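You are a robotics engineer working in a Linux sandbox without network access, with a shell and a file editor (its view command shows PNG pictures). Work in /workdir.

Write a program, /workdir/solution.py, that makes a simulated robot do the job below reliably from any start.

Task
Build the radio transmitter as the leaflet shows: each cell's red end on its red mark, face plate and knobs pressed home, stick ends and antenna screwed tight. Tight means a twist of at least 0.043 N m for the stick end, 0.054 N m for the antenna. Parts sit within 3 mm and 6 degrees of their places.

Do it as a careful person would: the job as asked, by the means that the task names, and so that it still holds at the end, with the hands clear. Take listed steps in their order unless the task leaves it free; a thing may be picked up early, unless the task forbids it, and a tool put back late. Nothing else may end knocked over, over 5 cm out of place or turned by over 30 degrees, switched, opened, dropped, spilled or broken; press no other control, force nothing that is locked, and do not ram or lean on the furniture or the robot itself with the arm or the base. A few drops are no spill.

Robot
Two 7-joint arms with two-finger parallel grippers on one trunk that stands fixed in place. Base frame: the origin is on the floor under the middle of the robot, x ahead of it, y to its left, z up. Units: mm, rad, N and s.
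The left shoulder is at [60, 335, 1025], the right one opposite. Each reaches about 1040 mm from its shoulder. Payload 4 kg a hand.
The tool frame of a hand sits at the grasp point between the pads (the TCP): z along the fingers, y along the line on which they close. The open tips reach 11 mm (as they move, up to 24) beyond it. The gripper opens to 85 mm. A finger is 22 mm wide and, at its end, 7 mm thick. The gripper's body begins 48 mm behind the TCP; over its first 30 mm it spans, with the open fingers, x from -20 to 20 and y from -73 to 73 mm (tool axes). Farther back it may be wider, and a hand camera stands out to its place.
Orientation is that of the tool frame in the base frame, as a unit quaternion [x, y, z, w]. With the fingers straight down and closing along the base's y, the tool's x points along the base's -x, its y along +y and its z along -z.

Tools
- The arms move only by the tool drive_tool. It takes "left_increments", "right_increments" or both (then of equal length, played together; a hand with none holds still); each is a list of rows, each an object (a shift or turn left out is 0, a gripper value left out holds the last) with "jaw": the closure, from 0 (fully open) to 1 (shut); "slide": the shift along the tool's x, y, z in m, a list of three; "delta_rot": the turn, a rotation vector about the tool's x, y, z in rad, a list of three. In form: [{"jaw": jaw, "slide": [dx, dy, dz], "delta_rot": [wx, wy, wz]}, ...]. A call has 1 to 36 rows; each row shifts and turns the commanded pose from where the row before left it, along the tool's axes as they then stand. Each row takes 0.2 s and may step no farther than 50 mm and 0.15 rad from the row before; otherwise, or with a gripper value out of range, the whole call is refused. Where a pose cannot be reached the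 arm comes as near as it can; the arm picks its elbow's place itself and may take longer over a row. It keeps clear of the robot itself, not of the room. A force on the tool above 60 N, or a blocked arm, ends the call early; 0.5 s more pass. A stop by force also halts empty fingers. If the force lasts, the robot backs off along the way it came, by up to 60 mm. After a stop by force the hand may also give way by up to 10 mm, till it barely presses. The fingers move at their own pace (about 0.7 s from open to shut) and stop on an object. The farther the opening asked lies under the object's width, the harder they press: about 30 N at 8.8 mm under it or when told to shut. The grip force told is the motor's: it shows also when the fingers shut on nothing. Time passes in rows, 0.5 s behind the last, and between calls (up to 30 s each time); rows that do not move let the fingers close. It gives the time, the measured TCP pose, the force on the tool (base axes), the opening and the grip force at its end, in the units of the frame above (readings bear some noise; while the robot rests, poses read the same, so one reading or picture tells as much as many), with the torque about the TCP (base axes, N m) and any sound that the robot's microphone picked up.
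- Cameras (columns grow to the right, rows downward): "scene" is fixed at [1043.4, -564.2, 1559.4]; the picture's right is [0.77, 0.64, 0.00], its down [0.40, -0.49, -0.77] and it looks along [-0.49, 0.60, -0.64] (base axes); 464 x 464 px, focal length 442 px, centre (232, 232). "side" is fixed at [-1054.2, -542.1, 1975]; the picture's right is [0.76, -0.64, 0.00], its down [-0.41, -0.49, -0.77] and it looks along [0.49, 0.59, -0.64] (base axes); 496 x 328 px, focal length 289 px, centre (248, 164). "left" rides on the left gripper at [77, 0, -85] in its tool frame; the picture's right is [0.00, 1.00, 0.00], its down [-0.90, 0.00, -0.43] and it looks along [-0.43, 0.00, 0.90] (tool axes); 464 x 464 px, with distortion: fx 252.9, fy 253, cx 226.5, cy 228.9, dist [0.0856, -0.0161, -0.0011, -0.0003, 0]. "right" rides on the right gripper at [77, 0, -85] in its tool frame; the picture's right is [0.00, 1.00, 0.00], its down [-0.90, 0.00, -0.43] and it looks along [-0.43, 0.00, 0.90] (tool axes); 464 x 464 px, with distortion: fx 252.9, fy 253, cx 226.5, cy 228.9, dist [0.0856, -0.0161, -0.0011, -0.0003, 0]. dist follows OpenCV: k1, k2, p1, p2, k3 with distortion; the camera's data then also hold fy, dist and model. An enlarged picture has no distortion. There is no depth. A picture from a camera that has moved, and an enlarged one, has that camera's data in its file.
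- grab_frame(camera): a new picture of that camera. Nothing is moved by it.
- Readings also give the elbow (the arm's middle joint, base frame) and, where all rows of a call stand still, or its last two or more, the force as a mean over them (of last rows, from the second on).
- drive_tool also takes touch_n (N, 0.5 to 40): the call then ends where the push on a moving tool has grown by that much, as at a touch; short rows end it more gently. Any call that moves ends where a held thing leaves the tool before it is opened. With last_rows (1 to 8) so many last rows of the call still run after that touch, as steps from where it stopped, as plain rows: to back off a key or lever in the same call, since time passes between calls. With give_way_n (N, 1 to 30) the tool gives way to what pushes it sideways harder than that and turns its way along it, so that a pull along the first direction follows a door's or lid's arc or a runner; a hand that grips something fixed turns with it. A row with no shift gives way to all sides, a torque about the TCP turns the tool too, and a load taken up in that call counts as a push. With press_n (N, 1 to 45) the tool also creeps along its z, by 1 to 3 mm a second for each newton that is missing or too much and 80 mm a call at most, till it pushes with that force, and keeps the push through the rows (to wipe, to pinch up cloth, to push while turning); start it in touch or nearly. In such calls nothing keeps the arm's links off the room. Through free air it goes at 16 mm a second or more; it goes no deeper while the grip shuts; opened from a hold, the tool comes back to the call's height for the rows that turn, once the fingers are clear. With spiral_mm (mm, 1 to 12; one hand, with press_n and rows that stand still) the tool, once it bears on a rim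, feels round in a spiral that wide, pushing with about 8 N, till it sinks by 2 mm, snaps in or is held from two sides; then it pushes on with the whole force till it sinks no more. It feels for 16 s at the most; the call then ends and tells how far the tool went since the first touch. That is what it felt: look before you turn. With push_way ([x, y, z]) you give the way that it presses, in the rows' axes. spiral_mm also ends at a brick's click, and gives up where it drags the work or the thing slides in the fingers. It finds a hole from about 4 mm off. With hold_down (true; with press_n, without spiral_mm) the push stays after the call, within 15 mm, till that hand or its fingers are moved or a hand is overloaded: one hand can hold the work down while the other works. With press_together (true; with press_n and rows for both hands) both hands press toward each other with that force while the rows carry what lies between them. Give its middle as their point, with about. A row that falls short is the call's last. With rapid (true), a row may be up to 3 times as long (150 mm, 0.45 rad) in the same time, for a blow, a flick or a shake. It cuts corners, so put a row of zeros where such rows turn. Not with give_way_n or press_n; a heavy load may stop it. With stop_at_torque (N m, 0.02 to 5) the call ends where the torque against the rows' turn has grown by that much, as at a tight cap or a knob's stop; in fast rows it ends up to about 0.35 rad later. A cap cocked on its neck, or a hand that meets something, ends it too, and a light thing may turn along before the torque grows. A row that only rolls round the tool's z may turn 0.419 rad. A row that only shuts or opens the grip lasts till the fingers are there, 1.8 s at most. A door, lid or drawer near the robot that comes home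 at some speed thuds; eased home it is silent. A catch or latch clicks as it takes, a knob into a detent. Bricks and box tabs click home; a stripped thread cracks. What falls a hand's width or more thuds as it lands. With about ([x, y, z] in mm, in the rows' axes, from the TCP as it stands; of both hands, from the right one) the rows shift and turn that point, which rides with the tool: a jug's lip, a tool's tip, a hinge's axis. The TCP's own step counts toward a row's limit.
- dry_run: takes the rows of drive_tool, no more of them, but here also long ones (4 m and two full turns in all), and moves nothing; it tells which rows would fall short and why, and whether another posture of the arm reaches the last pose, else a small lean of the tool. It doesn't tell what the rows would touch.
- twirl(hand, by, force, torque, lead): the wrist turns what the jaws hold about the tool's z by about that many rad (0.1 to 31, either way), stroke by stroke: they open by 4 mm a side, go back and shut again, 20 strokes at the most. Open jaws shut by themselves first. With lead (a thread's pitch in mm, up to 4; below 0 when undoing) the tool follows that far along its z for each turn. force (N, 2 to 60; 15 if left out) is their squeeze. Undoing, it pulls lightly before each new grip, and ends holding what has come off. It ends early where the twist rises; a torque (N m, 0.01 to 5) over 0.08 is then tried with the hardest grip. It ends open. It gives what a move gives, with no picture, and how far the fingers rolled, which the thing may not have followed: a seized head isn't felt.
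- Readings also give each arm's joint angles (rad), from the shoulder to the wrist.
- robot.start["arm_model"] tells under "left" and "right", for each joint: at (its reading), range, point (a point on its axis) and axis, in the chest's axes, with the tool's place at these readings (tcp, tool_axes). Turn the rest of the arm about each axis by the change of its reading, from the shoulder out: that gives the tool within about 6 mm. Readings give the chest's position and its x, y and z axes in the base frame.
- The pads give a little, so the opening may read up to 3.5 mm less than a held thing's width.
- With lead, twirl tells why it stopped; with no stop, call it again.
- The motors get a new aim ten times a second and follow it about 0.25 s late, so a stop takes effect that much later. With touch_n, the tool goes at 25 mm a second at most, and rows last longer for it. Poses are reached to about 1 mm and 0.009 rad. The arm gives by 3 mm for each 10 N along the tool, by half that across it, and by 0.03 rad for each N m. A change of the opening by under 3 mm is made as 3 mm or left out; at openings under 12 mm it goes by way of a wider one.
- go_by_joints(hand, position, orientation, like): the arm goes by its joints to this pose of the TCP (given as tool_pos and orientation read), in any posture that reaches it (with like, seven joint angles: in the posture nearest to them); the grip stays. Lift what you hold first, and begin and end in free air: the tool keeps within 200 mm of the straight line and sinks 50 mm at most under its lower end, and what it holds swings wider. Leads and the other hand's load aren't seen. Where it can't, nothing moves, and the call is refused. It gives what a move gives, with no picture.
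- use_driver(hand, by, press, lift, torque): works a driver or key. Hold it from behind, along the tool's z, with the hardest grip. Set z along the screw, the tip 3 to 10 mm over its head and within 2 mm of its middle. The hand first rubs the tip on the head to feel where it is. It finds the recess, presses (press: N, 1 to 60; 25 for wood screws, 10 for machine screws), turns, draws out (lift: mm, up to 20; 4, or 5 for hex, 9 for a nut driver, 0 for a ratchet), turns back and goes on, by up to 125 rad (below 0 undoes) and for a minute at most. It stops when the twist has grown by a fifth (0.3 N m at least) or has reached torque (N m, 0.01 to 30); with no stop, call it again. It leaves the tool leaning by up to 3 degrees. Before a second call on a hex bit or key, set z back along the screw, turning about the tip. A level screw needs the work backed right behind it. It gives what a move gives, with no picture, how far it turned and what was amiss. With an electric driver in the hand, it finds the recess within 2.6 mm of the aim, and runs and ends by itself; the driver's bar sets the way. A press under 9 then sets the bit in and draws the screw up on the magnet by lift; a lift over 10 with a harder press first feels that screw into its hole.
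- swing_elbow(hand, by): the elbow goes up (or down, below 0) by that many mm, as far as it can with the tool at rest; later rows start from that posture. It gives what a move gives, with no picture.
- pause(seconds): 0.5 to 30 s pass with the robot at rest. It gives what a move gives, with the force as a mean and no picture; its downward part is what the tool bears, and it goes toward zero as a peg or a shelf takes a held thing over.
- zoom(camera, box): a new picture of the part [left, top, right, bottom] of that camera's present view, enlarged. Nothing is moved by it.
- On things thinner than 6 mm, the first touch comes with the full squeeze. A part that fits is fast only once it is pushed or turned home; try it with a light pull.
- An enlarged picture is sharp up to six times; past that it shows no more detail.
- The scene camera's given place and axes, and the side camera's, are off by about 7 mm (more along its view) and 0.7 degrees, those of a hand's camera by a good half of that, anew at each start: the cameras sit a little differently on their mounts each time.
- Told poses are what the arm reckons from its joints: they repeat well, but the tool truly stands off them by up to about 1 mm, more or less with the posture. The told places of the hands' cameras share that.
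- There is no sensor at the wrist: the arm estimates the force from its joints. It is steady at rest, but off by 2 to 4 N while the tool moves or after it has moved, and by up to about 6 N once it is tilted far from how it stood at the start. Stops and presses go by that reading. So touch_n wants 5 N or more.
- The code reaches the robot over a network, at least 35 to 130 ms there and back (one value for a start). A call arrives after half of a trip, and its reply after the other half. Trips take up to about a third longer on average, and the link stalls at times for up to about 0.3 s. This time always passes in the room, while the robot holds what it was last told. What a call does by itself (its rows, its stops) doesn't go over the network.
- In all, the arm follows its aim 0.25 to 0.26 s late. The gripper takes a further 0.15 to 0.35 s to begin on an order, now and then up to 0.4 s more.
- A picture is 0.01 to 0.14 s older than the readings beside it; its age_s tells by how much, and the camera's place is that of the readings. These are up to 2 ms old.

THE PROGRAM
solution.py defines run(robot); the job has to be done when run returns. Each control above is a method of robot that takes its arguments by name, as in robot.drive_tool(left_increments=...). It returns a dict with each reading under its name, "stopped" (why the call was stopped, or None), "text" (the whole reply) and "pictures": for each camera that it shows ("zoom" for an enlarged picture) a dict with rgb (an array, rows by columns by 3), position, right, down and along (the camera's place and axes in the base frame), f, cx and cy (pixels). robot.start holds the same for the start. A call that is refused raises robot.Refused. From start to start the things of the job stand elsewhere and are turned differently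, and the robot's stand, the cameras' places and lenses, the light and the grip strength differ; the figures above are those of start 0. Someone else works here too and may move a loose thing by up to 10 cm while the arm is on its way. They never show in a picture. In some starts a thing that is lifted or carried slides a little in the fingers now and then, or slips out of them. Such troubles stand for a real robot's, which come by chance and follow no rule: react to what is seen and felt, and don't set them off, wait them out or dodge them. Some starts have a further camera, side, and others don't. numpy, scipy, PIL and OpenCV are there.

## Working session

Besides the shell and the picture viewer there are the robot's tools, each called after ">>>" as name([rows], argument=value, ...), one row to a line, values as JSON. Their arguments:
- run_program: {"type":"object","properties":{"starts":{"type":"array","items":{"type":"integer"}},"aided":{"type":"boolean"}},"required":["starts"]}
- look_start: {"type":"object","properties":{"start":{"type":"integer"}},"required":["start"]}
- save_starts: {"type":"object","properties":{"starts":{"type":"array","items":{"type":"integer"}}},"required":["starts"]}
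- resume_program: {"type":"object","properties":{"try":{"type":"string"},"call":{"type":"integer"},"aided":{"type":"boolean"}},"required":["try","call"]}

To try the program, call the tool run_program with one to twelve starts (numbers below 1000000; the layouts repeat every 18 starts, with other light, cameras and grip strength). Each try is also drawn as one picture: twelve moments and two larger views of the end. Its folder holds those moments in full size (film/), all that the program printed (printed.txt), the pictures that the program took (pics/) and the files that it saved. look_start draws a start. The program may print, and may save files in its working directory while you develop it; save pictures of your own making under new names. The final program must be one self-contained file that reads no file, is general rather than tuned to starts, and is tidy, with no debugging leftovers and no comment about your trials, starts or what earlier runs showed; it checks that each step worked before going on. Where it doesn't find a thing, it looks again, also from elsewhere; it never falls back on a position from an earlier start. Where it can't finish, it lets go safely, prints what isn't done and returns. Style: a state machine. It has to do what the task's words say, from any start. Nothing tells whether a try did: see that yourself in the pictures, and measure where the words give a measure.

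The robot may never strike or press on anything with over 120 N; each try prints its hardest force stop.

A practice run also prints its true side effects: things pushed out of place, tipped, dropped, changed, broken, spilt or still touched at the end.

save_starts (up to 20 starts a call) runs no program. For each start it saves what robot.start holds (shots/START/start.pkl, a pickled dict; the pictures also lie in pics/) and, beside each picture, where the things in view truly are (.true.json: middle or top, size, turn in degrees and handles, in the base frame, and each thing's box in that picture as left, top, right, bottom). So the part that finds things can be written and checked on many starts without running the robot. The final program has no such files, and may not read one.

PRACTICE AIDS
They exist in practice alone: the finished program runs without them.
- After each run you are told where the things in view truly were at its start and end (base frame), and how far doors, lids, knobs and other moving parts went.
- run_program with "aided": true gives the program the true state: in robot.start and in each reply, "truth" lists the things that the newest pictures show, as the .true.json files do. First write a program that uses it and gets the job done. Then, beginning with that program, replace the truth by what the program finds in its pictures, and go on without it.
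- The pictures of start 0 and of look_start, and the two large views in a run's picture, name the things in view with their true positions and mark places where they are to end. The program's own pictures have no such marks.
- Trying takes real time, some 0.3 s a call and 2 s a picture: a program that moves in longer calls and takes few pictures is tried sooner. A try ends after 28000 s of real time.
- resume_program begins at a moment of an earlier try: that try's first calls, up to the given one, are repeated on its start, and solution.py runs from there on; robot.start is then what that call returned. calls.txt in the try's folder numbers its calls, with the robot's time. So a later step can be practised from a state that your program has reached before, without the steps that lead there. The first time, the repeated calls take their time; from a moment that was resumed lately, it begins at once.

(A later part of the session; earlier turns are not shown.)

View /workdir/v/scene0.png

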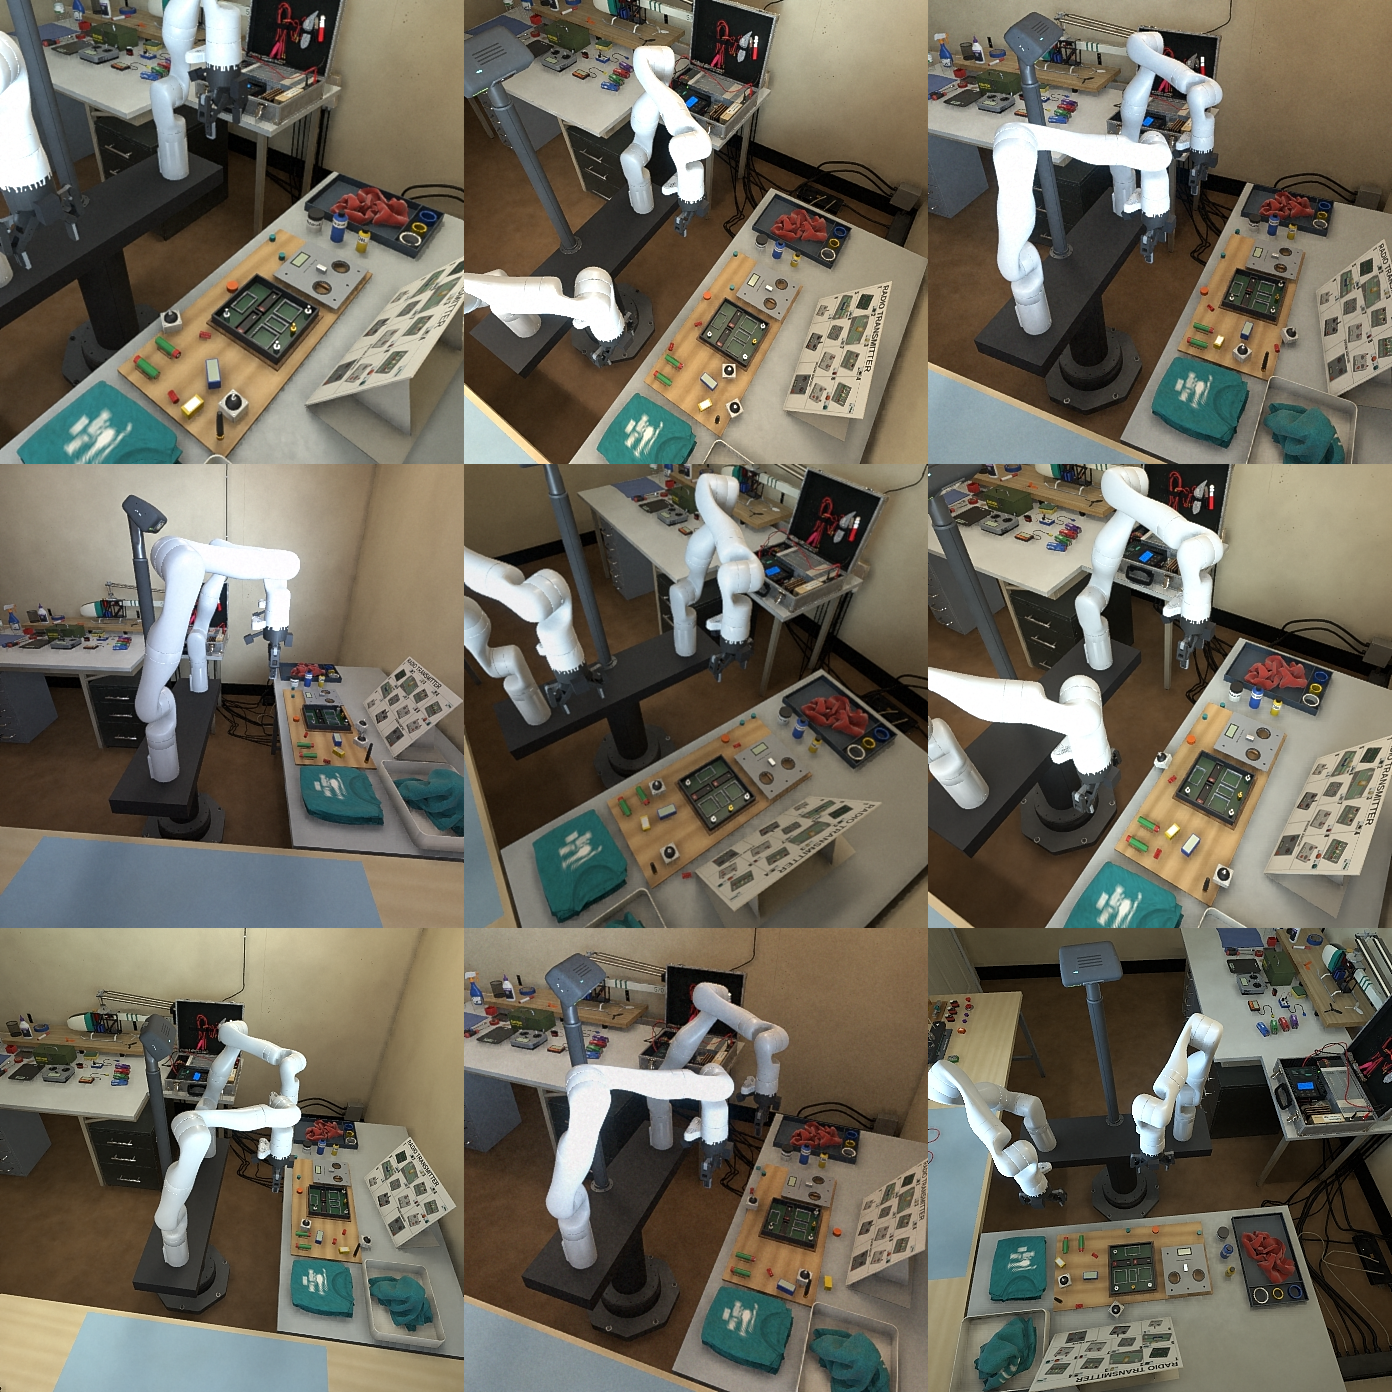

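```bash
cd /workdir; sed -n 86,400p v/all.txt | grep -v -E "t-shirt|jar|bottle"
```

```text
== 5 [494.7, 223.1, 1066.8] [493.6, -227.5, 1003.7] [0.0, 0.0, 1024.9] ['scene', 'right', 'left', 'side'] 252.9 (464, 464, 3)
   antenna [780.0, -227.0, 796.0] [14.0, 14.0, 88.0] -90.0 0 [752.0, 840.0]
   display module [699.0, -149.0, 765.0] [54.0, 26.0, 26.0] -99.0 0 [752.0, 778.0]
   face plate [710.0, 250.0, 774.0] [170.0, 180.0, 21.0] -90.0 0 [764.0, 785.0]
   menu knob [543.0, 161.0, 760.0] [27.0, 27.0, 16.0] 158.0 0 [752.0, 768.0]
   radio module [638.0, -140.0, 762.0] [22.0, 40.0, 21.0] -16.0 0 [752.0, 773.0]
   round cell [570.0, -216.0, 761.0] [65.0, 18.0, 18.0] -180.0 10 [750.0, 771.0]
   round cell [570.0, -154.0, 761.0] [65.0, 18.0, 18.0] 0.0 10 [750.0, 771.0]
   stick end [558.0, 4.0, 759.0] [15.0, 15.0, 25.0] 164.0 87 [748.0, 770.0]
   stick end [632.0, -211.0, 759.0] [15.0, 15.0, 25.0] -173.0 87 [748.0, 770.0]
   stick gimbal [497.0, 48.0, 772.0] [42.0, 42.0, 53.0] 95.0 21 [740.0, 804.0]
   stick gimbal [806.0, -178.0, 778.0] [42.0, 42.0, 53.0] 4.0 0 [752.0, 805.0]
   trim knob [541.0, 270.0, 760.0] [16.0, 16.0, 17.0] 139.0 0 [752.0, 769.0]
   trim knob [570.0, 355.0, 748.0] [16.0, 16.0, 17.0] -159.0 0 [740.0, 757.0]
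== 6 [441.8, 126.9, 1094.0] [422.6, -179.9, 1095.1] [0.2, 0.2, 1024.8] ['scene', 'right', 'left', 'side'] 252.9 (464, 464, 3)
   antenna [780.0, -227.0, 796.0] [14.0, 14.0, 88.0] -90.0 0 [752.0, 840.0]
   display module [637.0, -163.0, 765.0] [54.0, 26.0, 26.0] -102.0 0 [752.0, 778.0]
   face plate [710.0, 250.0, 774.0] [170.0, 180.0, 21.0] -90.0 0 [764.0, 785.0]
   menu knob [554.0, 101.0, 760.0] [27.0, 27.0, 16.0] -177.0 0 [752.0, 768.0]
   radio module [737.0, -213.0, 762.0] [22.0, 40.0, 21.0] 101.0 0 [752.0, 773.0]
   round cell [570.0, -216.0, 761.0] [65.0, 18.0, 18.0] -180.0 10 [750.0, 771.0]
   round cell [570.0, -154.0, 761.0] [65.0, 18.0, 18.0] 0.0 10 [750.0, 771.0]
   stick end [701.0, -170.0, 759.0] [15.0, 15.0, 25.0] 168.0 87 [748.0, 770.0]
   stick end [747.0, -115.0, 759.0] [15.0, 15.0, 25.0] -13.0 87 [748.0, 770.0]
   stick gimbal [580.0, -105.0, 778.0] [42.0, 42.0, 53.0] 80.0 0 [752.0, 805.0]
   stick gimbal [835.0, -152.0, 772.0] [42.0, 42.0, 53.0] 2.0 18 [740.0, 804.0]
   transmitter building board [665.0, 45.0, 752.0] [600.0, 290.0, 24.0] -90.0 0 [740.0, 764.0]
   transmitter case [685.0, 45.0, 775.0] [170.0, 180.0, 47.0] -90.0 0 [752.0, 799.0]
   trim knob [532.0, 342.0, 760.0] [16.0, 16.0, 17.0] -135.0 0 [752.0, 769.0]
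   trim knob [549.0, 193.0, 760.0] [16.0, 16.0, 17.0] -35.0 0 [752.0, 769.0]
== 7 [512.0, 184.6, 1048.9] [439.9, -134.5, 1071.3] [0.0, 0.0, 1024.8] ['scene', 'right', 'left', 'side'] 252.9 (464, 464, 3)
   antenna [780.0, -227.0, 796.0] [14.0, 14.0, 88.0] -90.0 0 [752.0, 840.0]
   display module [719.0, -225.0, 765.0] [54.0, 26.0, 26.0] -12.0 0 [752.0, 778.0]
   face plate [710.0, 250.0, 774.0] [170.0, 180.0, 21.0] -90.0 0 [764.0, 785.0]
   menu knob [842.0, 70.0, 748.0] [27.0, 27.0, 16.0] 31.0 0 [740.0, 756.0]
   radio module [839.0, -155.0, 751.0] [22.0, 40.0, 21.0] 15.0 90 [740.0, 762.0]
   round cell [570.0, -216.0, 761.0] [65.0, 18.0, 18.0] -180.0 10 [750.0, 771.0]
   round cell [570.0, -154.0, 761.0] [65.0, 18.0, 18.0] 0.0 10 [750.0, 771.0]
   stick end [507.0, 170.0, 747.0] [15.0, 15.0, 25.0] -175.0 85 [736.0, 758.0]
   stick end [660.0, -184.0, 759.0] [15.0, 15.0, 25.0] -138.0 87 [748.0, 770.0]
   stick gimbal [530.0, 90.0, 778.0] [42.0, 42.0, 53.0] 95.0 0 [752.0, 805.0]
   stick gimbal [765.0, -170.0, 778.0] [42.0, 42.0, 53.0] -94.0 0 [752.0, 805.0]
   transmitter building board [665.0, 45.0, 752.0] [600.0, 290.0, 24.0] -90.0 0 [740.0, 764.0]
   transmitter case [685.0, 45.0, 775.0] [170.0, 180.0, 47.0] -90.0 0 [752.0, 799.0]
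   trim knob [497.0, 309.0, 748.0] [16.0, 16.0, 17.0] 90.0 90 [737.0, 759.0]
   trim knob [530.0, 269.0, 760.0] [16.0, 16.0, 17.0] -173.0 0 [752.0, 769.0]
== 8 [435.1, 148.1, 1096.2] [496.7, -221.1, 1013.9] [-0.0, -0.1, 1024.8] ['scene', 'right', 'left', 'side'] 252.9 (464, 464, 3)
   antenna [780.0, -227.0, 796.0] [14.0, 14.0, 88.0] -90.0 0 [752.0, 840.0]
   display module [700.0, -115.0, 765.0] [54.0, 26.0, 26.0] -93.0 0 [752.0, 778.0]
   face plate [710.0, 250.0, 774.0] [170.0, 180.0, 21.0] -90.0 0 [764.0, 785.0]
   menu knob [542.0, 150.0, 760.0] [27.0, 27.0, 16.0] 174.0 0 [752.0, 768.0]
   radio module [638.0, -233.0, 762.0] [22.0, 40.0, 21.0] 133.0 0 [752.0, 773.0]
   round cell [570.0, -216.0, 761.0] [65.0, 18.0, 18.0] -180.0 10 [750.0, 771.0]
   round cell [570.0, -154.0, 761.0] [65.0, 18.0, 18.0] 0.0 10 [750.0, 771.0]
   stick end [623.0, -100.0, 759.0] [15.0, 15.0, 25.0] -34.0 87 [748.0, 770.0]
   stick end [802.0, -158.0, 759.0] [15.0, 15.0, 25.0] 6.0 87 [748.0, 770.0]
   stick gimbal [710.0, -212.0, 778.0] [42.0, 42.0, 53.0] -76.0 0 [752.0, 805.0]
   stick gimbal [830.0, -22.0, 774.0] [42.0, 42.0, 53.0] 137.0 16 [740.0, 808.0]
   transmitter case [685.0, 45.0, 775.0] [170.0, 180.0, 47.0] -90.0 0 [752.0, 799.0]
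   trim knob [534.0, 37.0, 760.0] [16.0, 16.0, 17.0] 29.0 0 [752.0, 769.0]
   trim knob [572.0, 328.0, 760.0] [16.0, 16.0, 17.0] -180.0 0 [752.0, 769.0]
== 9 [516.8, 167.8, 1028.6] [478.6, -257.8, 1017.9] [-0.1, 0.0, 1024.9] ['scene', 'right', 'left', 'side'] 252.9 (464, 464, 3)
   antenna [780.0, -227.0, 796.0] [14.0, 14.0, 88.0] -90.0 0 [752.0, 840.0]
   display module [700.0, -115.0, 765.0] [54.0, 26.0, 26.0] -93.0 0 [752.0, 778.0]
   face plate [710.0, 250.0, 774.0] [170.0, 180.0, 21.0] -90.0 0 [764.0, 785.0]
   menu knob [530.0, -63.0, 760.0] [27.0, 27.0, 16.0] 17.0 0 [752.0, 768.0]
   radio module [659.0, -219.0, 762.0] [22.0, 40.0, 21.0] -68.0 0 [752.0, 773.0]
   round cell [570.0, -216.0, 761.0] [65.0, 18.0, 18.0] -180.0 10 [750.0, 771.0]
   round cell [570.0, -154.0, 761.0] [65.0, 18.0, 18.0] 0.0 10 [750.0, 771.0]
   stick end [507.0, 32.0, 752.0] [15.0, 15.0, 25.0] -96.0 180 [740.0, 765.0]
   stick end [699.0, -177.0, 759.0] [15.0, 15.0, 25.0] -96.0 87 [748.0, 770.0]
   stick gimbal [752.0, -160.0, 778.0] [42.0, 42.0, 53.0] 1.0 0 [752.0, 805.0]
   stick gimbal [832.0, 33.0, 773.0] [42.0, 42.0, 53.0] -143.0 16 [740.0, 807.0]
   transmitter building board [665.0, 45.0, 752.0] [600.0, 290.0, 24.0] -90.0 0 [740.0, 764.0]
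   transmitter case [685.0, 45.0, 775.0] [170.0, 180.0, 47.0] -90.0 0 [752.0, 799.0]
   trim knob [528.0, 295.0, 760.0] [16.0, 16.0, 17.0] 80.0 0 [752.0, 769.0]
   trim knob [556.0, 123.0, 760.0] [16.0, 16.0, 17.0] 170.0 0 [752.0, 769.0]
== 10 [530.3, 119.7, 999.4] [489.2, -237.0, 1043.9] [0.0, -0.0, 1024.7] ['scene', 'right', 'left', 'side'] 252.9 (464, 464, 3)
   antenna [780.0, -227.0, 796.0] [14.0, 14.0, 88.0] -90.0 0 [752.0, 840.0]
   display module [700.0, -115.0, 765.0] [54.0, 26.0, 26.0] -93.0 0 [752.0, 778.0]
   face plate [710.0, 250.0, 774.0] [170.0, 180.0, 21.0] -90.0 0 [764.0, 785.0]
   menu knob [531.0, 168.0, 760.0] [27.0, 27.0, 16.0] -43.0 0 [752.0, 768.0]
   radio module [636.0, -123.0, 762.0] [22.0, 40.0, 21.0] 88.0 0 [752.0, 773.0]
   round cell [570.0, -216.0, 761.0] [65.0, 18.0, 18.0] -180.0 10 [750.0, 771.0]
   round cell [570.0, -154.0, 761.0] [65.0, 18.0, 18.0] 0.0 10 [750.0, 771.0]
   stick end [652.0, -203.0, 759.0] [15.0, 15.0, 25.0] -146.0 86 [751.0, 767.0]
   stick end [856.0, -29.0, 747.0] [15.0, 15.0, 25.0] 47.0 87 [737.0, 756.0]
   stick gimbal [558.0, -59.0, 778.0] [42.0, 42.0, 53.0] 172.0 0 [752.0, 805.0]
   stick gimbal [781.0, -140.0, 778.0] [42.0, 42.0, 53.0] 110.0 0 [752.0, 805.0]
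   transmitter building board [665.0, 45.0, 752.0] [600.0, 290.0, 24.0] -90.0 0 [740.0, 764.0]
   transmitter case [685.0, 45.0, 775.0] [170.0, 180.0, 47.0] -90.0 0 [752.0, 799.0]
   trim knob [510.0, 351.0, 748.0] [16.0, 16.0, 17.0] -128.0 0 [740.0, 757.0]
== 11 [437.2, 141.7, 1062.4] [490.5, -235.1, 1058.1] [0.2, 0.1, 1024.7] ['scene', 'right', 'left', 'side'] 252.9 (464, 464, 3)
   antenna [780.0, -227.0, 796.0] [14.0, 14.0, 88.0] -90.0 0 [752.0, 840.0]
   display module [700.0, -160.0, 765.0] [54.0, 26.0, 26.0] 176.0 0 [752.0, 778.0]
   face plate [710.0, 250.0, 774.0] [170.0, 180.0, 21.0] -90.0 0 [764.0, 785.0]
   menu knob [557.0, 81.0, 760.0] [27.0, 27.0, 16.0] 52.0 0 [752.0, 768.0]
   radio module [718.0, -118.0, 762.0] [22.0, 40.0, 21.0] 95.0 0 [752.0, 773.0]
   round cell [570.0, -216.0, 761.0] [65.0, 18.0, 18.0] -180.0 10 [750.0, 771.0]
   round cell [570.0, -154.0, 761.0] [65.0, 18.0, 18.0] 0.0 10 [750.0, 771.0]
   stick end [540.0, -39.0, 759.0] [15.0, 15.0, 25.0] -38.0 87 [748.0, 770.0]
   stick end [605.0, -120.0, 759.0] [15.0, 15.0, 25.0] -124.0 85 [748.0, 770.0]
   stick gimbal [765.0, -170.0, 778.0] [42.0, 42.0, 53.0] -94.0 0 [752.0, 805.0]
   stick gimbal [839.0, 60.0, 772.0] [42.0, 42.0, 53.0] 16.0 19 [740.0, 804.0]
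   transmitter building board [665.0, 45.0, 752.0] [600.0, 290.0, 24.0] -90.0 0 [740.0, 764.0]
   trim knob [535.0, 318.0, 760.0] [16.0, 16.0, 17.0] -173.0 0 [752.0, 769.0]
   trim knob [557.0, 283.0, 760.0] [16.0, 16.0, 17.0] 158.0 0 [752.0, 769.0]
== 12 [375.4, 21.2, 1041.0] [525.9, -374.0, 1003.3] [0.1, 0.1, 1025.0] ['scene', 'right', 'left', 'side'] 252.9 (464, 464, 3)
   antenna [780.0, -327.0, 796.0] [14.0, 14.0, 88.0] -90.0 0 [752.0, 840.0]
   display module [696.0, -256.0, 765.0] [54.0, 26.0, 26.0] 170.0 0 [752.0, 778.0]
   face plate [710.0, 150.0, 774.0] [170.0, 180.0, 21.0] -90.0 0 [764.0, 785.0]
   menu knob [666.0, -171.0, 760.0] [27.0, 27.0, 16.0] 103.0 0 [752.0, 768.0]
   radio module [705.0, -320.0, 762.0] [22.0, 40.0, 21.0] -6.0 0 [752.0, 773.0]
   round cell [570.0, -316.0, 761.0] [65.0, 18.0, 18.0] -180.0 10 [750.0, 771.0]
   round cell [570.0, -254.0, 761.0] [65.0, 18.0, 18.0] 0.0 10 [750.0, 771.0]
   stick end [633.0, -346.0, 759.0] [15.0, 15.0, 25.0] -35.0 87 [748.0, 770.0]
   stick end [822.0, -191.0, 752.0] [15.0, 15.0, 25.0] -126.0 180 [740.0, 765.0]
   stick gimbal [522.0, -43.0, 778.0] [42.0, 42.0, 53.0] 109.0 0 [752.0, 805.0]
   stick gimbal [782.0, -265.0, 778.0] [42.0, 42.0, 53.0] 56.0 0 [752.0, 805.0]
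   transmitter building board [665.0, -55.0, 752.0] [600.0, 290.0, 24.0] -90.0 0 [740.0, 764.0]
   trim knob [533.0, -155.0, 760.0] [16.0, 16.0, 17.0] 46.0 0 [752.0, 769.0]
   trim knob [558.0, 265.0, 748.0] [16.0, 16.0, 17.0] -2.0 90 [738.0, 758.0]
== 13 [427.1, 170.5, 1069.2] [526.0, -241.2, 1018.3] [-0.0, -0.1, 1024.8] ['scene', 'right', 'left', 'side'] 252.9 (464, 464, 3)
   antenna [780.0, -277.0, 796.0] [14.0, 14.0, 88.0] -90.0 0 [752.0, 840.0]
   display module [700.0, -165.0, 765.0] [54.0, 26.0, 26.0] -93.0 0 [752.0, 778.0]
   face plate [710.0, 200.0, 774.0] [170.0, 180.0, 21.0] -90.0 0 [764.0, 785.0]
   menu knob [560.0, -107.0, 760.0] [27.0, 27.0, 16.0] 157.0 0 [752.0, 768.0]
   radio module [668.0, -261.0, 762.0] [22.0, 40.0, 21.0] -87.0 0 [752.0, 773.0]
   round cell [570.0, -266.0, 761.0] [65.0, 18.0, 18.0] -180.0 10 [750.0, 771.0]
   round cell [570.0, -204.0, 761.0] [65.0, 18.0, 18.0] 0.0 10 [750.0, 771.0]
   stick end [549.0, 114.0, 759.0] [15.0, 15.0, 25.0] -21.0 87 [748.0, 770.0]
   stick end [651.0, -217.0, 759.0] [15.0, 15.0, 25.0] 139.0 87 [748.0, 770.0]
   stick gimbal [765.0, -220.0, 778.0] [42.0, 42.0, 53.0] -94.0 0 [752.0, 805.0]
   stick gimbal [835.0, -126.0, 773.0] [42.0, 42.0, 53.0] -142.0 14 [740.0, 806.0]
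   transmitter case [685.0, -5.0, 775.0] [170.0, 180.0, 47.0] -90.0 0 [752.0, 799.0]
   trim knob [494.0, 262.0, 748.0] [16.0, 16.0, 17.0] 89.0 87 [737.0, 759.0]
   trim knob [503.0, 202.0, 748.0] [16.0, 16.0, 17.0] 92.0 90 [737.0, 759.0]
== 14 [506.3, 196.7, 1012.0] [422.5, -181.7, 1079.8] [0.2, -0.2, 1024.8] ['scene', 'right', 'left', 'side'] 252.9 (464, 464, 3)
   antenna [780.0, -277.0, 796.0] [14.0, 14.0, 88.0] -90.0 0 [752.0, 840.0]
   display module [700.0, -165.0, 765.0] [54.0, 26.0, 26.0] -93.0 0 [752.0, 778.0]
   face plate [710.0, 200.0, 774.0] [170.0, 180.0, 21.0] -90.0 0 [764.0, 785.0]
   menu knob [530.0, 10.0, 760.0] [27.0, 27.0, 16.0] 140.0 0 [752.0, 768.0]
   radio module [705.0, -270.0, 762.0] [22.0, 40.0, 21.0] -6.0 0 [752.0, 773.0]
   round cell [570.0, -266.0, 761.0] [65.0, 18.0, 18.0] -180.0 10 [750.0, 771.0]
   round cell [570.0, -204.0, 761.0] [65.0, 18.0, 18.0] 0.0 10 [750.0, 771.0]
   stick end [537.0, 150.0, 759.0] [15.0, 15.0, 25.0] -146.0 86 [751.0, 767.0]
   stick end [806.0, -174.0, 759.0] [15.0, 15.0, 25.0] 52.0 85 [750.0, 767.0]
   stick gimbal [550.0, -74.0, 778.0] [42.0, 42.0, 53.0] -57.0 0 [752.0, 805.0]
   stick gimbal [643.0, -244.0, 778.0] [42.0, 42.0, 53.0] -92.0 0 [752.0, 805.0]
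   transmitter building board [665.0, -5.0, 752.0] [600.0, 290.0, 24.0] -90.0 0 [740.0, 764.0]
   trim knob [529.0, 236.0, 760.0] [16.0, 16.0, 17.0] 139.0 0 [752.0, 769.0]
   trim knob [588.0, 112.0, 760.0] [16.0, 16.0, 17.0] -91.0 0 [752.0, 769.0]
== 15 [410.1, 207.7, 1093.9] [429.4, -164.5, 1071.9] [0.1, -0.1, 1024.8] ['scene', 'right', 'left', 'side'] 252.9 (464, 464, 3)
   antenna [780.0, -227.0, 796.0] [14.0, 14.0, 88.0] -90.0 0 [752.0, 840.0]
   display module [700.0, -137.0, 765.0] [54.0, 26.0, 26.0] -27.0 0 [752.0, 778.0]
   face plate [710.0, 250.0, 774.0] [170.0, 180.0, 21.0] -90.0 0 [764.0, 785.0]
   menu knob [545.0, 224.0, 760.0] [27.0, 27.0, 16.0] -111.0 0 [752.0, 768.0]
   radio module [704.0, -197.0, 762.0] [22.0, 40.0, 21.0] -3.0 0 [752.0, 773.0]
   round cell [570.0, -216.0, 761.0] [65.0, 18.0, 18.0] -180.0 10 [750.0, 771.0]
   round cell [570.0, -154.0, 761.0] [65.0, 18.0, 18.0] 0.0 10 [750.0, 771.0]
   stick end [594.0, 159.0, 759.0] [15.0, 15.0, 25.0] 127.0 87 [748.0, 770.0]
   stick end [643.0, -192.0, 759.0] [15.0, 15.0, 25.0] 180.0 87 [748.0, 770.0]
   stick gimbal [765.0, -170.0, 778.0] [42.0, 42.0, 53.0] -94.0 0 [752.0, 805.0]
   stick gimbal [838.0, 21.0, 772.0] [42.0, 42.0, 53.0] -106.0 19 [740.0, 804.0]
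   trim knob [521.0, 169.0, 760.0] [16.0, 16.0, 17.0] -61.0 0 [752.0, 769.0]
   trim knob [550.0, 297.0, 760.0] [16.0, 16.0, 17.0] 33.0 0 [752.0, 769.0]
== 16 [509.0, 191.2, 1008.7] [519.6, -159.3, 1003.0] [0.0, -0.1, 1024.8] ['scene', 'right', 'left', 'side'] 252.9 (464, 464, 3)
   antenna [780.0, -227.0, 796.0] [14.0, 14.0, 88.0] -90.0 0 [752.0, 840.0]
   display module [700.0, -115.0, 765.0] [54.0, 26.0, 26.0] -93.0 0 [752.0, 778.0]
   face plate [710.0, 250.0, 774.0] [170.0, 180.0, 21.0] -90.0 0 [764.0, 785.0]
   menu knob [526.0, 53.0, 760.0] [27.0, 27.0, 16.0] 85.0 0 [752.0, 768.0]
   radio module [638.0, -139.0, 762.0] [22.0, 40.0, 21.0] -115.0 0 [752.0, 773.0]
   round cell [570.0, -216.0, 761.0] [65.0, 18.0, 18.0] -180.0 10 [750.0, 771.0]
   round cell [570.0, -154.0, 761.0] [65.0, 18.0, 18.0] 0.0 10 [750.0, 771.0]
   stick end [593.0, 184.0, 759.0] [15.0, 15.0, 25.0] -50.0 87 [748.0, 770.0]
   stick end [694.0, -174.0, 759.0] [15.0, 15.0, 25.0] -10.0 87 [748.0, 770.0]
   stick gimbal [802.0, -169.0, 778.0] [42.0, 42.0, 53.0] 155.0 0 [752.0, 805.0]
   stick gimbal [830.0, 88.0, 774.0] [42.0, 42.0, 53.0] 27.0 17 [740.0, 807.0]
   transmitter building board [665.0, 45.0, 752.0] [600.0, 290.0, 24.0] -90.0 0 [740.0, 764.0]
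   transmitter case [685.0, 45.0, 775.0] [170.0, 180.0, 47.0] -90.0 0 [752.0, 799.0]
   trim knob [543.0, 227.0, 760.0] [16.0, 16.0, 17.0] -104.0 0 [752.0, 769.0]
   trim knob [560.0, 327.0, 760.0] [16.0, 16.0, 17.0] 124.0 0 [752.0, 769.0]
== 17 [489.4, 235.5, 1062.3] [497.5, -219.7, 1025.5] [-0.1, -0.0, 1024.8] ['scene', 'right', 'left', 'side'] 252.9 (464, 464, 3)
   antenna [780.0, -177.0, 796.0] [14.0, 14.0, 88.0] -90.0 0 [752.0, 840.0]
   display module [700.0, -65.0, 765.0] [54.0, 26.0, 26.0] -93.0 0 [752.0, 778.0]
   face plate [710.0, 300.0, 774.0] [170.0, 180.0, 21.0] -90.0 0 [764.0, 785.0]
   menu knob [526.0, 100.0, 760.0] [27.0, 27.0, 16.0] 79.0 0 [752.0, 768.0]
   radio module [705.0, -170.0, 762.0] [22.0, 40.0, 21.0] -6.0 0 [752.0, 773.0]
   round cell [570.0, -166.0, 761.0] [65.0, 18.0, 18.0] -180.0 10 [750.0, 771.0]
   round cell [570.0, -104.0, 761.0] [65.0, 18.0, 18.0] 0.0 10 [750.0, 771.0]
   stick end [589.0, -37.0, 759.0] [15.0, 15.0, 25.0] 83.0 87 [748.0, 770.0]
   stick end [657.0, -158.0, 759.0] [15.0, 15.0, 25.0] -100.0 87 [748.0, 770.0]
   stick gimbal [503.0, 42.0, 774.0] [42.0, 42.0, 53.0] -23.0 20 [740.0, 808.0]
   stick gimbal [794.0, -75.0, 778.0] [42.0, 42.0, 53.0] -168.0 0 [752.0, 805.0]
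   transmitter case [685.0, 95.0, 775.0] [170.0, 180.0, 47.0] -90.0 0 [752.0, 799.0]
   trim knob [548.0, 205.0, 760.0] [16.0, 16.0, 17.0] -107.0 0 [752.0, 769.0]
   trim knob [589.0, 383.0, 760.0] [16.0, 16.0, 17.0] 97.0 0 [752.0, 769.0]
```

View /workdir/v/scene1.png

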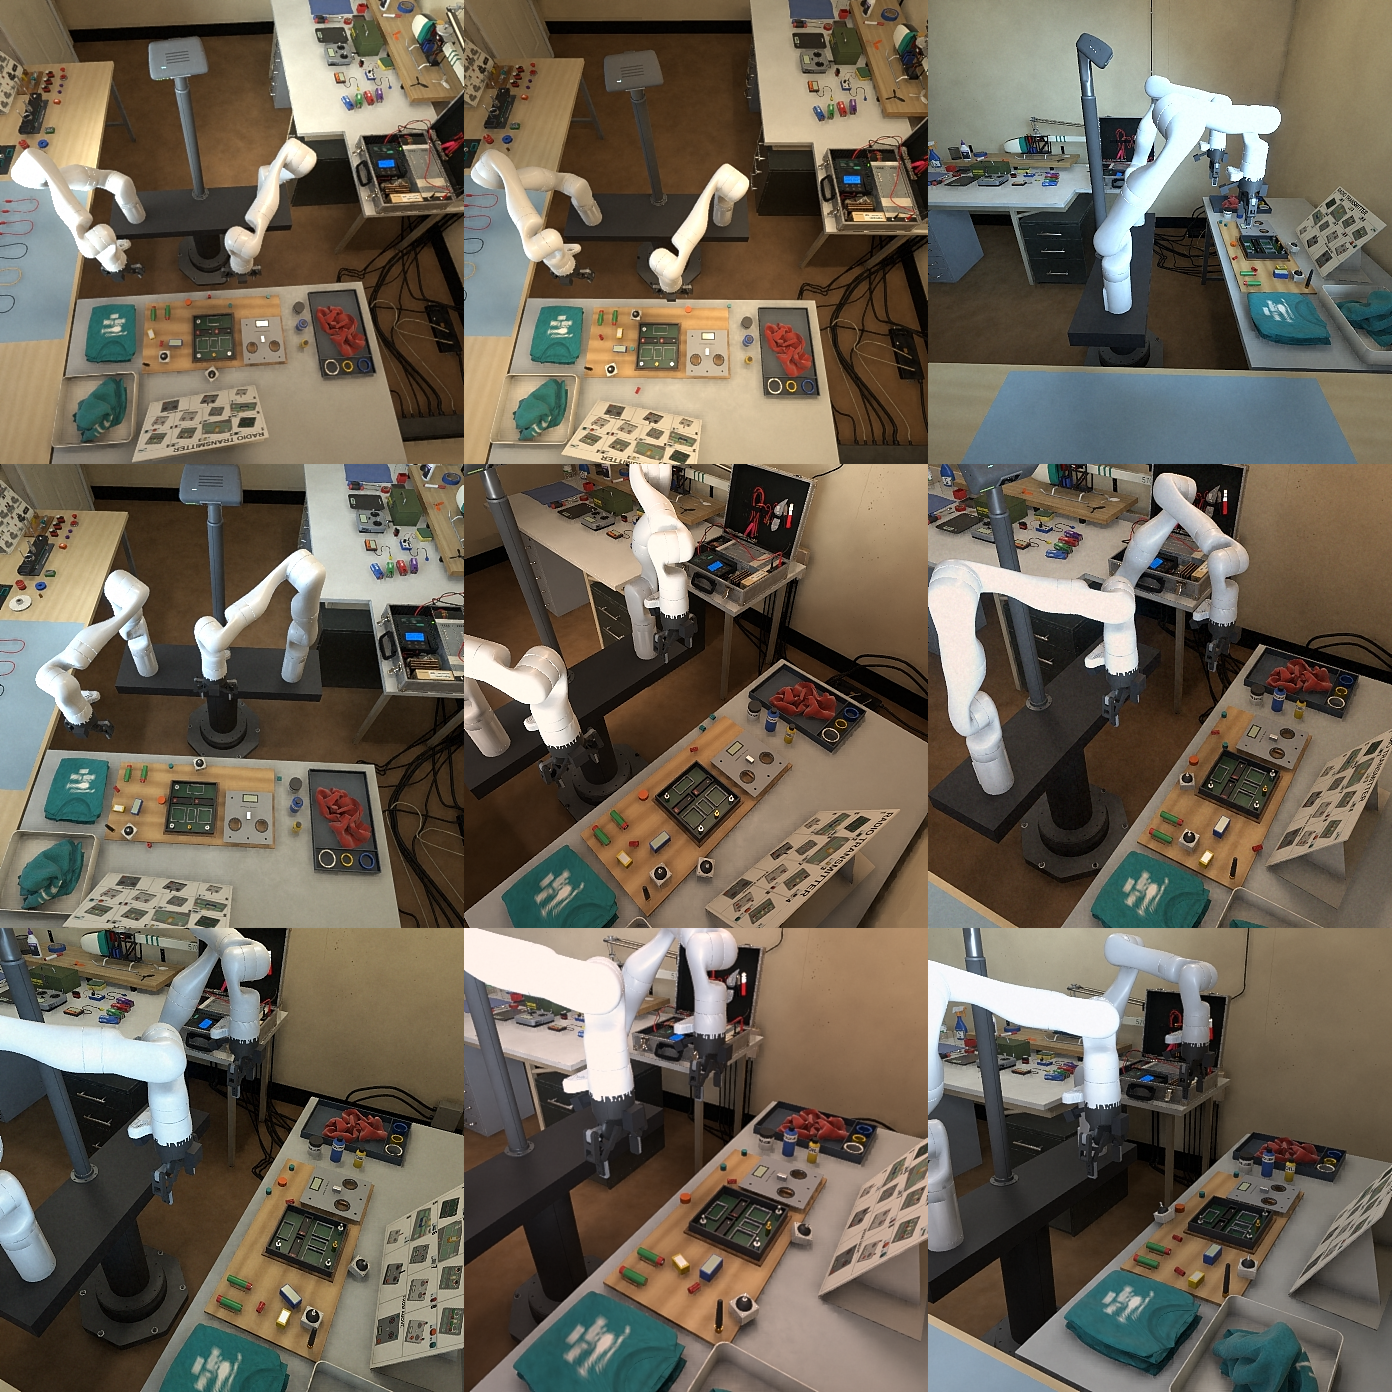

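```bash
cd /workdir; mkdir -p dev; cat > dev/base.py <<'EOF'
import numpy as np, cv2, pickle, os, time
from scipy.spatial.transform import Rotation as Rot

DOWN = np.array([[-1., 0, 0], [0, 1, 0], [0, 0, -1]])
def rz(a): return Rot.from_euler('z', a, degrees=True).as_matrix()
def ry(a): return Rot.from_euler('y', a, degrees=True).as_matrix()
def rx(a): return Rot.from_euler('x', a, degrees=True).as_matrix()

class X:
    def __init__(s, robot):
        s.r = robot; s.last = robot.start; s.n = 0
    def pose(s, h):
        return np.array(s.last[h + '_tool_pos'], float), Rot.from_quat(s.last[h + '_orientation']).as_matrix()
    def rows(s, h, p, R, step=45., turn=0.14, jaw=None, start=None):
        p0, R0 = start if start is not None else s.pose(h)
        p = np.array(p, float)
        rv = Rot.from_matrix(R0.T @ R).as_rotvec()
        n = max(1, int(np.ceil(np.linalg.norm(p - p0) / step)), int(np.ceil(np.linalg.norm(rv) / turn)))
        out = []; Rc = R0
        for i in range(n):
            row = {'slide': (Rc.T @ (p - p0) / n / 1000).tolist(), 'delta_rot': (rv / n).tolist()}
            if jaw is not None: row['jaw'] = jaw
            out.append(row); Rc = Rc @ Rot.from_rotvec(rv / n).as_matrix()
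        return out
    def drive(s, h, rows, **kw):
        for i in range(0, len(rows), 36):
            t = time.time()
            s.last = s.r.drive_tool(**{h + '_increments': rows[i:i + 36]}, **kw)
            if s.last['stopped']: print('STOP', s.last['stopped']); break
        return s.last
    def go(s, h, p, R, jaw=None, step=45., **kw):
        r = s.drive(h, s.rows(h, p, R, jaw=jaw, step=step), **kw)
        p1, R1 = s.pose(h)
        print(h, 'go', np.round(p, 1), 'err', np.round(p1 - p, 1), np.round(np.degrees(Rot.from_matrix(R1 @ R.T).as_rotvec()), 2), 'F', r[h + '_ft_force'], 'w', r[h + '_width'], 't', r['time'], list(r.get('pictures', {})))
        return r
    def save(s, name, pic):
        cv2.imwrite(name + '.png', pic['rgb'][:, :, ::-1])
        pickle.dump(pic, open(name + '.pkl', 'wb'))
    def shot(s, cam, name):
        r = s.r.grab_frame(camera=cam); s.save(name, r['pictures'][cam]); return r
    def zoom(s, cam, box, name):
        r = s.r.zoom(camera=cam, box=[int(b) for b in box]); s.save(name, r['pictures']['zoom']); return r
EOF
cat dev/base.py > solution.py; cat >> solution.py <<'EOF'

def run(robot):
    x = X(robot)
    t=time.time()
    r = x.go('left', [700, 0, 1080], ry(-25) @ DOWN)
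    print(time.time()-t); print(r['text']); print({k:(v if k!='pictures' else {c:list(p) for c,p in v.items()}) for k,v in r.items() if k!='text'})
    t=time.time()
    r = x.shot('left', 'leaf')
    print(time.time()-t); print(r['text'])
    for i,u in enumerate((60,170,280)):
        for j,v in enumerate((80,180,280)):
            t=time.time()
            r = x.zoom('left', [u, v, u+130, v+130], f'leaf_{i}{j}')
    print(time.time()-t); print(r['text']); print({k:(v if k!='rgb' else v.shape) for k,v in r['pictures']['zoom'].items()})
    print(os.getcwd(), os.listdir('.'), os.path.exists('/workdir/dev'))
EOF
```

```text
(no output)
```

>>> run_program(starts=[0])

```text
start 0: the program ran to its end; ended at 3 s after 11 calls; force stops 0; side effects: none; picture: runs/002_start0/film.png
truly, at the start (base frame, mm): stick gimbal middle [528.0, -151.0, 778.0], turned 56.0 degrees; stick gimbal middle [765.0, -220.0, 778.0], turned -94.0 degrees; radio module middle [705.0, -270.0, 762.0], turned -6.0 degrees; display module middle [689.0, -192.0, 765.0], turned -43.0 degrees; round cell middle [570.0, -204.0, 761.0], turned 0.0 degrees; round cell middle [570.0, -266.0, 761.0], turned -180.0 degrees; stick end middle [609.0, -127.0, 759.0], turned 28.0 degrees; stick end middle [660.0, -277.0, 759.0], turned 163.0 degrees; trim knob middle [534.0, 237.0, 760.0], turned 114.0 degrees; trim knob middle [597.0, 191.0, 760.0], turned 18.0 degrees; face plate middle [710.0, 200.0, 774.0], turned -90.0 degrees; menu knob middle [565.0, 22.0, 760.0], turned 162.0 degrees; antenna middle [780.0, -277.0, 796.0], turned -90.0 degrees; folded teal t-shirt middle [638.0, -435.0, 771.0], turned -89.0 degrees; folded teal t-shirt middle [647.0, -442.0, 750.0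], turned -91.0 degrees; gear grease jar middle [590.0, 370.0, 769.0], turned -90.0 degrees
truly, at the end (base frame, mm): stick gimbal middle [528.0, -151.0, 778.0], turned 56.0 degrees; stick gimbal middle [765.0, -220.0, 778.0], turned -94.0 degrees; radio module middle [705.0, -270.0, 762.0], turned -6.0 degrees; display module middle [689.0, -192.0, 765.0], turned -43.0 degrees; round cell middle [570.0, -204.0, 761.0], turned 0.0 degrees; round cell middle [570.0, -266.0, 761.0], turned -180.0 degrees; stick end middle [609.0, -127.0, 759.0], turned 28.0 degrees; stick end middle [660.0, -277.0, 759.0], turned 163.0 degrees; trim knob middle [534.0, 237.0, 760.0], turned 114.0 degrees; trim knob middle [597.0, 191.0, 760.0], turned 18.0 degrees; face plate middle [710.0, 200.0, 774.0], turned -90.0 degrees; menu knob middle [565.0, 22.0, 760.0], turned 162.0 degrees; antenna middle [780.0, -277.0, 796.0], turned -90.0 degrees; transmitter case middle [685.0, -5.0, 775.0], turned -90.0 degrees; transmitter building board middle [665.0, -5.0, 752.0], turned -90.0 degrees; folded teal t-shirt middle [638.0, -435.0, 771.0], turned -89.0 degrees
left go [ 700    0 1080] err [ 0.4 -0.3 -0.4] [0.11 0.51 0.02] F [-0.6, -0.9, -0.1] w 85.1 t 2.0 []
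2.7115843296051025
time: 2.0
left_tool_pos: [700.4, -0.3, 1079.6]
left_orientation: [0.0, 0.977, 0.001, 0.212]
left_ft_force: [-0.6, -0.9, -0.1]
left_moment: [0.24, 0.0, 0.11]
left_width: 85.1
left_grasp_force: 0.1
left_joint angles: [0.442, 0.819, -0.433, 0.649, 0.592, 1.388, 2.433]
left_elbow: [338.9, 204.8, 1313.9]
right_tool_pos: [439.3, -319.4, 1056.8]
right_orientation: [0.0, 1.0, 0.0, 0.001]
right_ft_force: [-1.1, 0.3, 0.0]
right_moment: [0.01, -0.14, -0.09]
right_width: 85.1
right_grasp_force: 0.1
right_joint angles: [-0.895, 0.641, -1.595, 1.602, 0.642, 1.559, 2.428]
right_elbow: [204.9, -530.2, 1365.9]
left joints allow a turn about the tool's z of: [0.698, -5.76]
chest position: [-0.1, 0.1, 1024.9]
chest axes: [[1.0, 0.0, 0.0], [0.0, 1.0, 0.0], [0.0, 0.0, 1.0]]
{'stopped': None, 'time': 2.0, 'left_tool_pos': [700.4, -0.3, 1079.6], 'left_orientation': [0.0, 0.977, 0.001, 0.212], 'left_ft_force': [-0.6, -0.9, -0.1], 'left_moment': [0.24, 0.0, 0.11], 'left_width': 85.1, 'left_grasp_force': 0.1, 'left_joint angles': [0.442, 0.819, -0.433, 0.649, 0.592, 1.388, 2.433], 'left_elbow': [338.9, 204.8, 1313.9], 'right_tool_pos': [439.3, -319.4, 1056.8], 'right_orientation': [0.0, 1.0, 0.0, 0.001], 'right_ft_force': [-1.1, 0.3, 0.0], 'right_moment': [0.01, -0.14, -0.09], 'right_width': 85.1, 'right_grasp_force': 0.1, 'right_joint angles': [-0.895, 0.641, -1.595, 1.602, 0.642, 1.559, 2.428], 'right_elbow': [204.9, -530.2, 1365.9], "left joints allow a turn about the tool's z of": [0.698, -5.76], 'chest position': [-0.1, 0.1, 1024.9], 'chest axes': [[1.0, 0.0, 0.0], [0.0, 1.0, 0.0], [0.0, 0.0, 1.0]], 'pictures': {}}
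1.2260448932647705
taken
0.594409704208374
3.70 times; it has an f, cx and cy of its own
{'position': array([5.9510e+02, 9.0000e-01, 1.1235e+03]), 'right': array([-8.e-04,  1.e+00, -9.e-04]), 'down': array([0.639 , 0.0011, 0.7692]), 'along': array([ 0.7692,  0.    , -0.639 ]), 'f': 936.9, 'cx': -190.6, 'cy': -182.6, 'age_s': 0.031, 'rgb': (464, 464, 3)}
/workdir/runs/002_start0 ['leaf_02.pkl', 'leaf_12.png', 'leaf_01.png', '.link', 'leaf_20.pkl', 'leaf.png', 'solution.py', 'leaf_21.png', 'leaf_02.png', 'leaf_10.png', 'leaf_11.pkl', 'leaf_22.pkl', 'leaf_10.pkl', 'leaf_01.pkl', 'leaf_11.png', 'printed.txt', 'leaf_00.pkl', 'leaf_20.png', 'pics', 'leaf_12.pkl', 'leaf.pkl', 'leaf_22.png', 'leaf_21.pkl', 'leaf_00.png'] True
```

View /workdir/runs/002_start0/leaf.png

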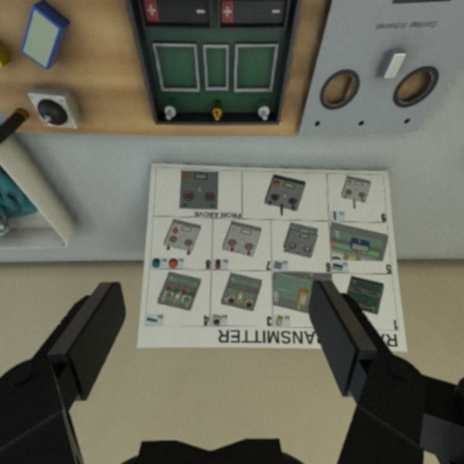

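View /workdir/runs/002_start0/film.png

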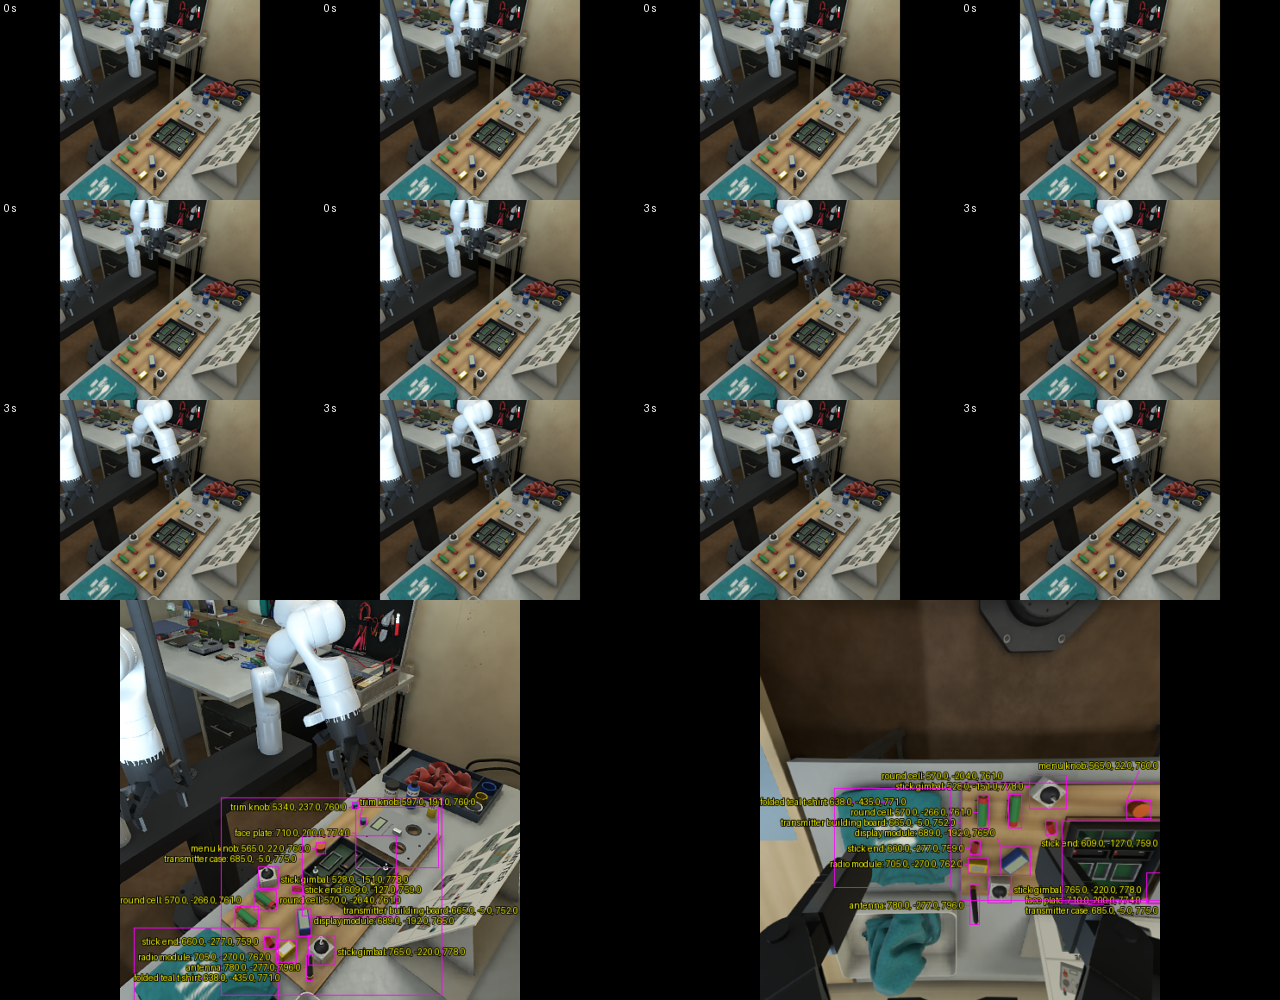

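```bash
cd /workdir/runs/002_start0; ls -R . | head -80; cat calls.txt; python3 -c "
import cv2,numpy as np
cv2.imwrite('/workdir/v/a.png',np.vstack([np.hstack([cv2.imread(f'leaf_{i}{j}.png') for i in range(3)]) for j in range(3)]))"
```

```text
.:
calls.txt
film
film.png
leaf.pkl
leaf.png
leaf_00.pkl
leaf_00.png
leaf_01.pkl
leaf_01.png
leaf_02.pkl
leaf_02.png
leaf_10.pkl
leaf_10.png
leaf_11.pkl
leaf_11.png
leaf_12.pkl
leaf_12.png
leaf_20.pkl
leaf_20.png
leaf_21.pkl
leaf_21.png
leaf_22.pkl
leaf_22.png
pics
printed.txt
solution.py

./film:
00_0s.png
01_0s.png
02_0s.png
03_0s.png
04_0s.png
05_0s.png
06_3s.png
07_3s.png
08_3s.png
09_3s.png
10_3s.png
11_3s.png

./pics:
000_left.json
000_left.png
000_right.json
000_right.png
000_scene.json
000_scene.png
000_side.json
000_side.png
002_left.json
002_left.png
003_zoom.json
003_zoom.png
004_zoom.json
004_zoom.png
005_zoom.json
005_zoom.png
006_zoom.json
006_zoom.png
007_zoom.json
007_zoom.png
008_zoom.json
008_zoom.png
009_zoom.json
009_zoom.png
010_zoom.json
010_zoom.png
011_zoom.json
011_zoom.png
1 2.0 s drive_tool
2 2.1 s grab_frame
3 2.1 s zoom
4 2.3 s zoom
5 2.4 s zoom
6 2.5 s zoom
7 2.6 s zoom
8 2.7 s zoom
9 2.8 s zoom
10 2.9 s zoom
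11 3.0 s zoom
```

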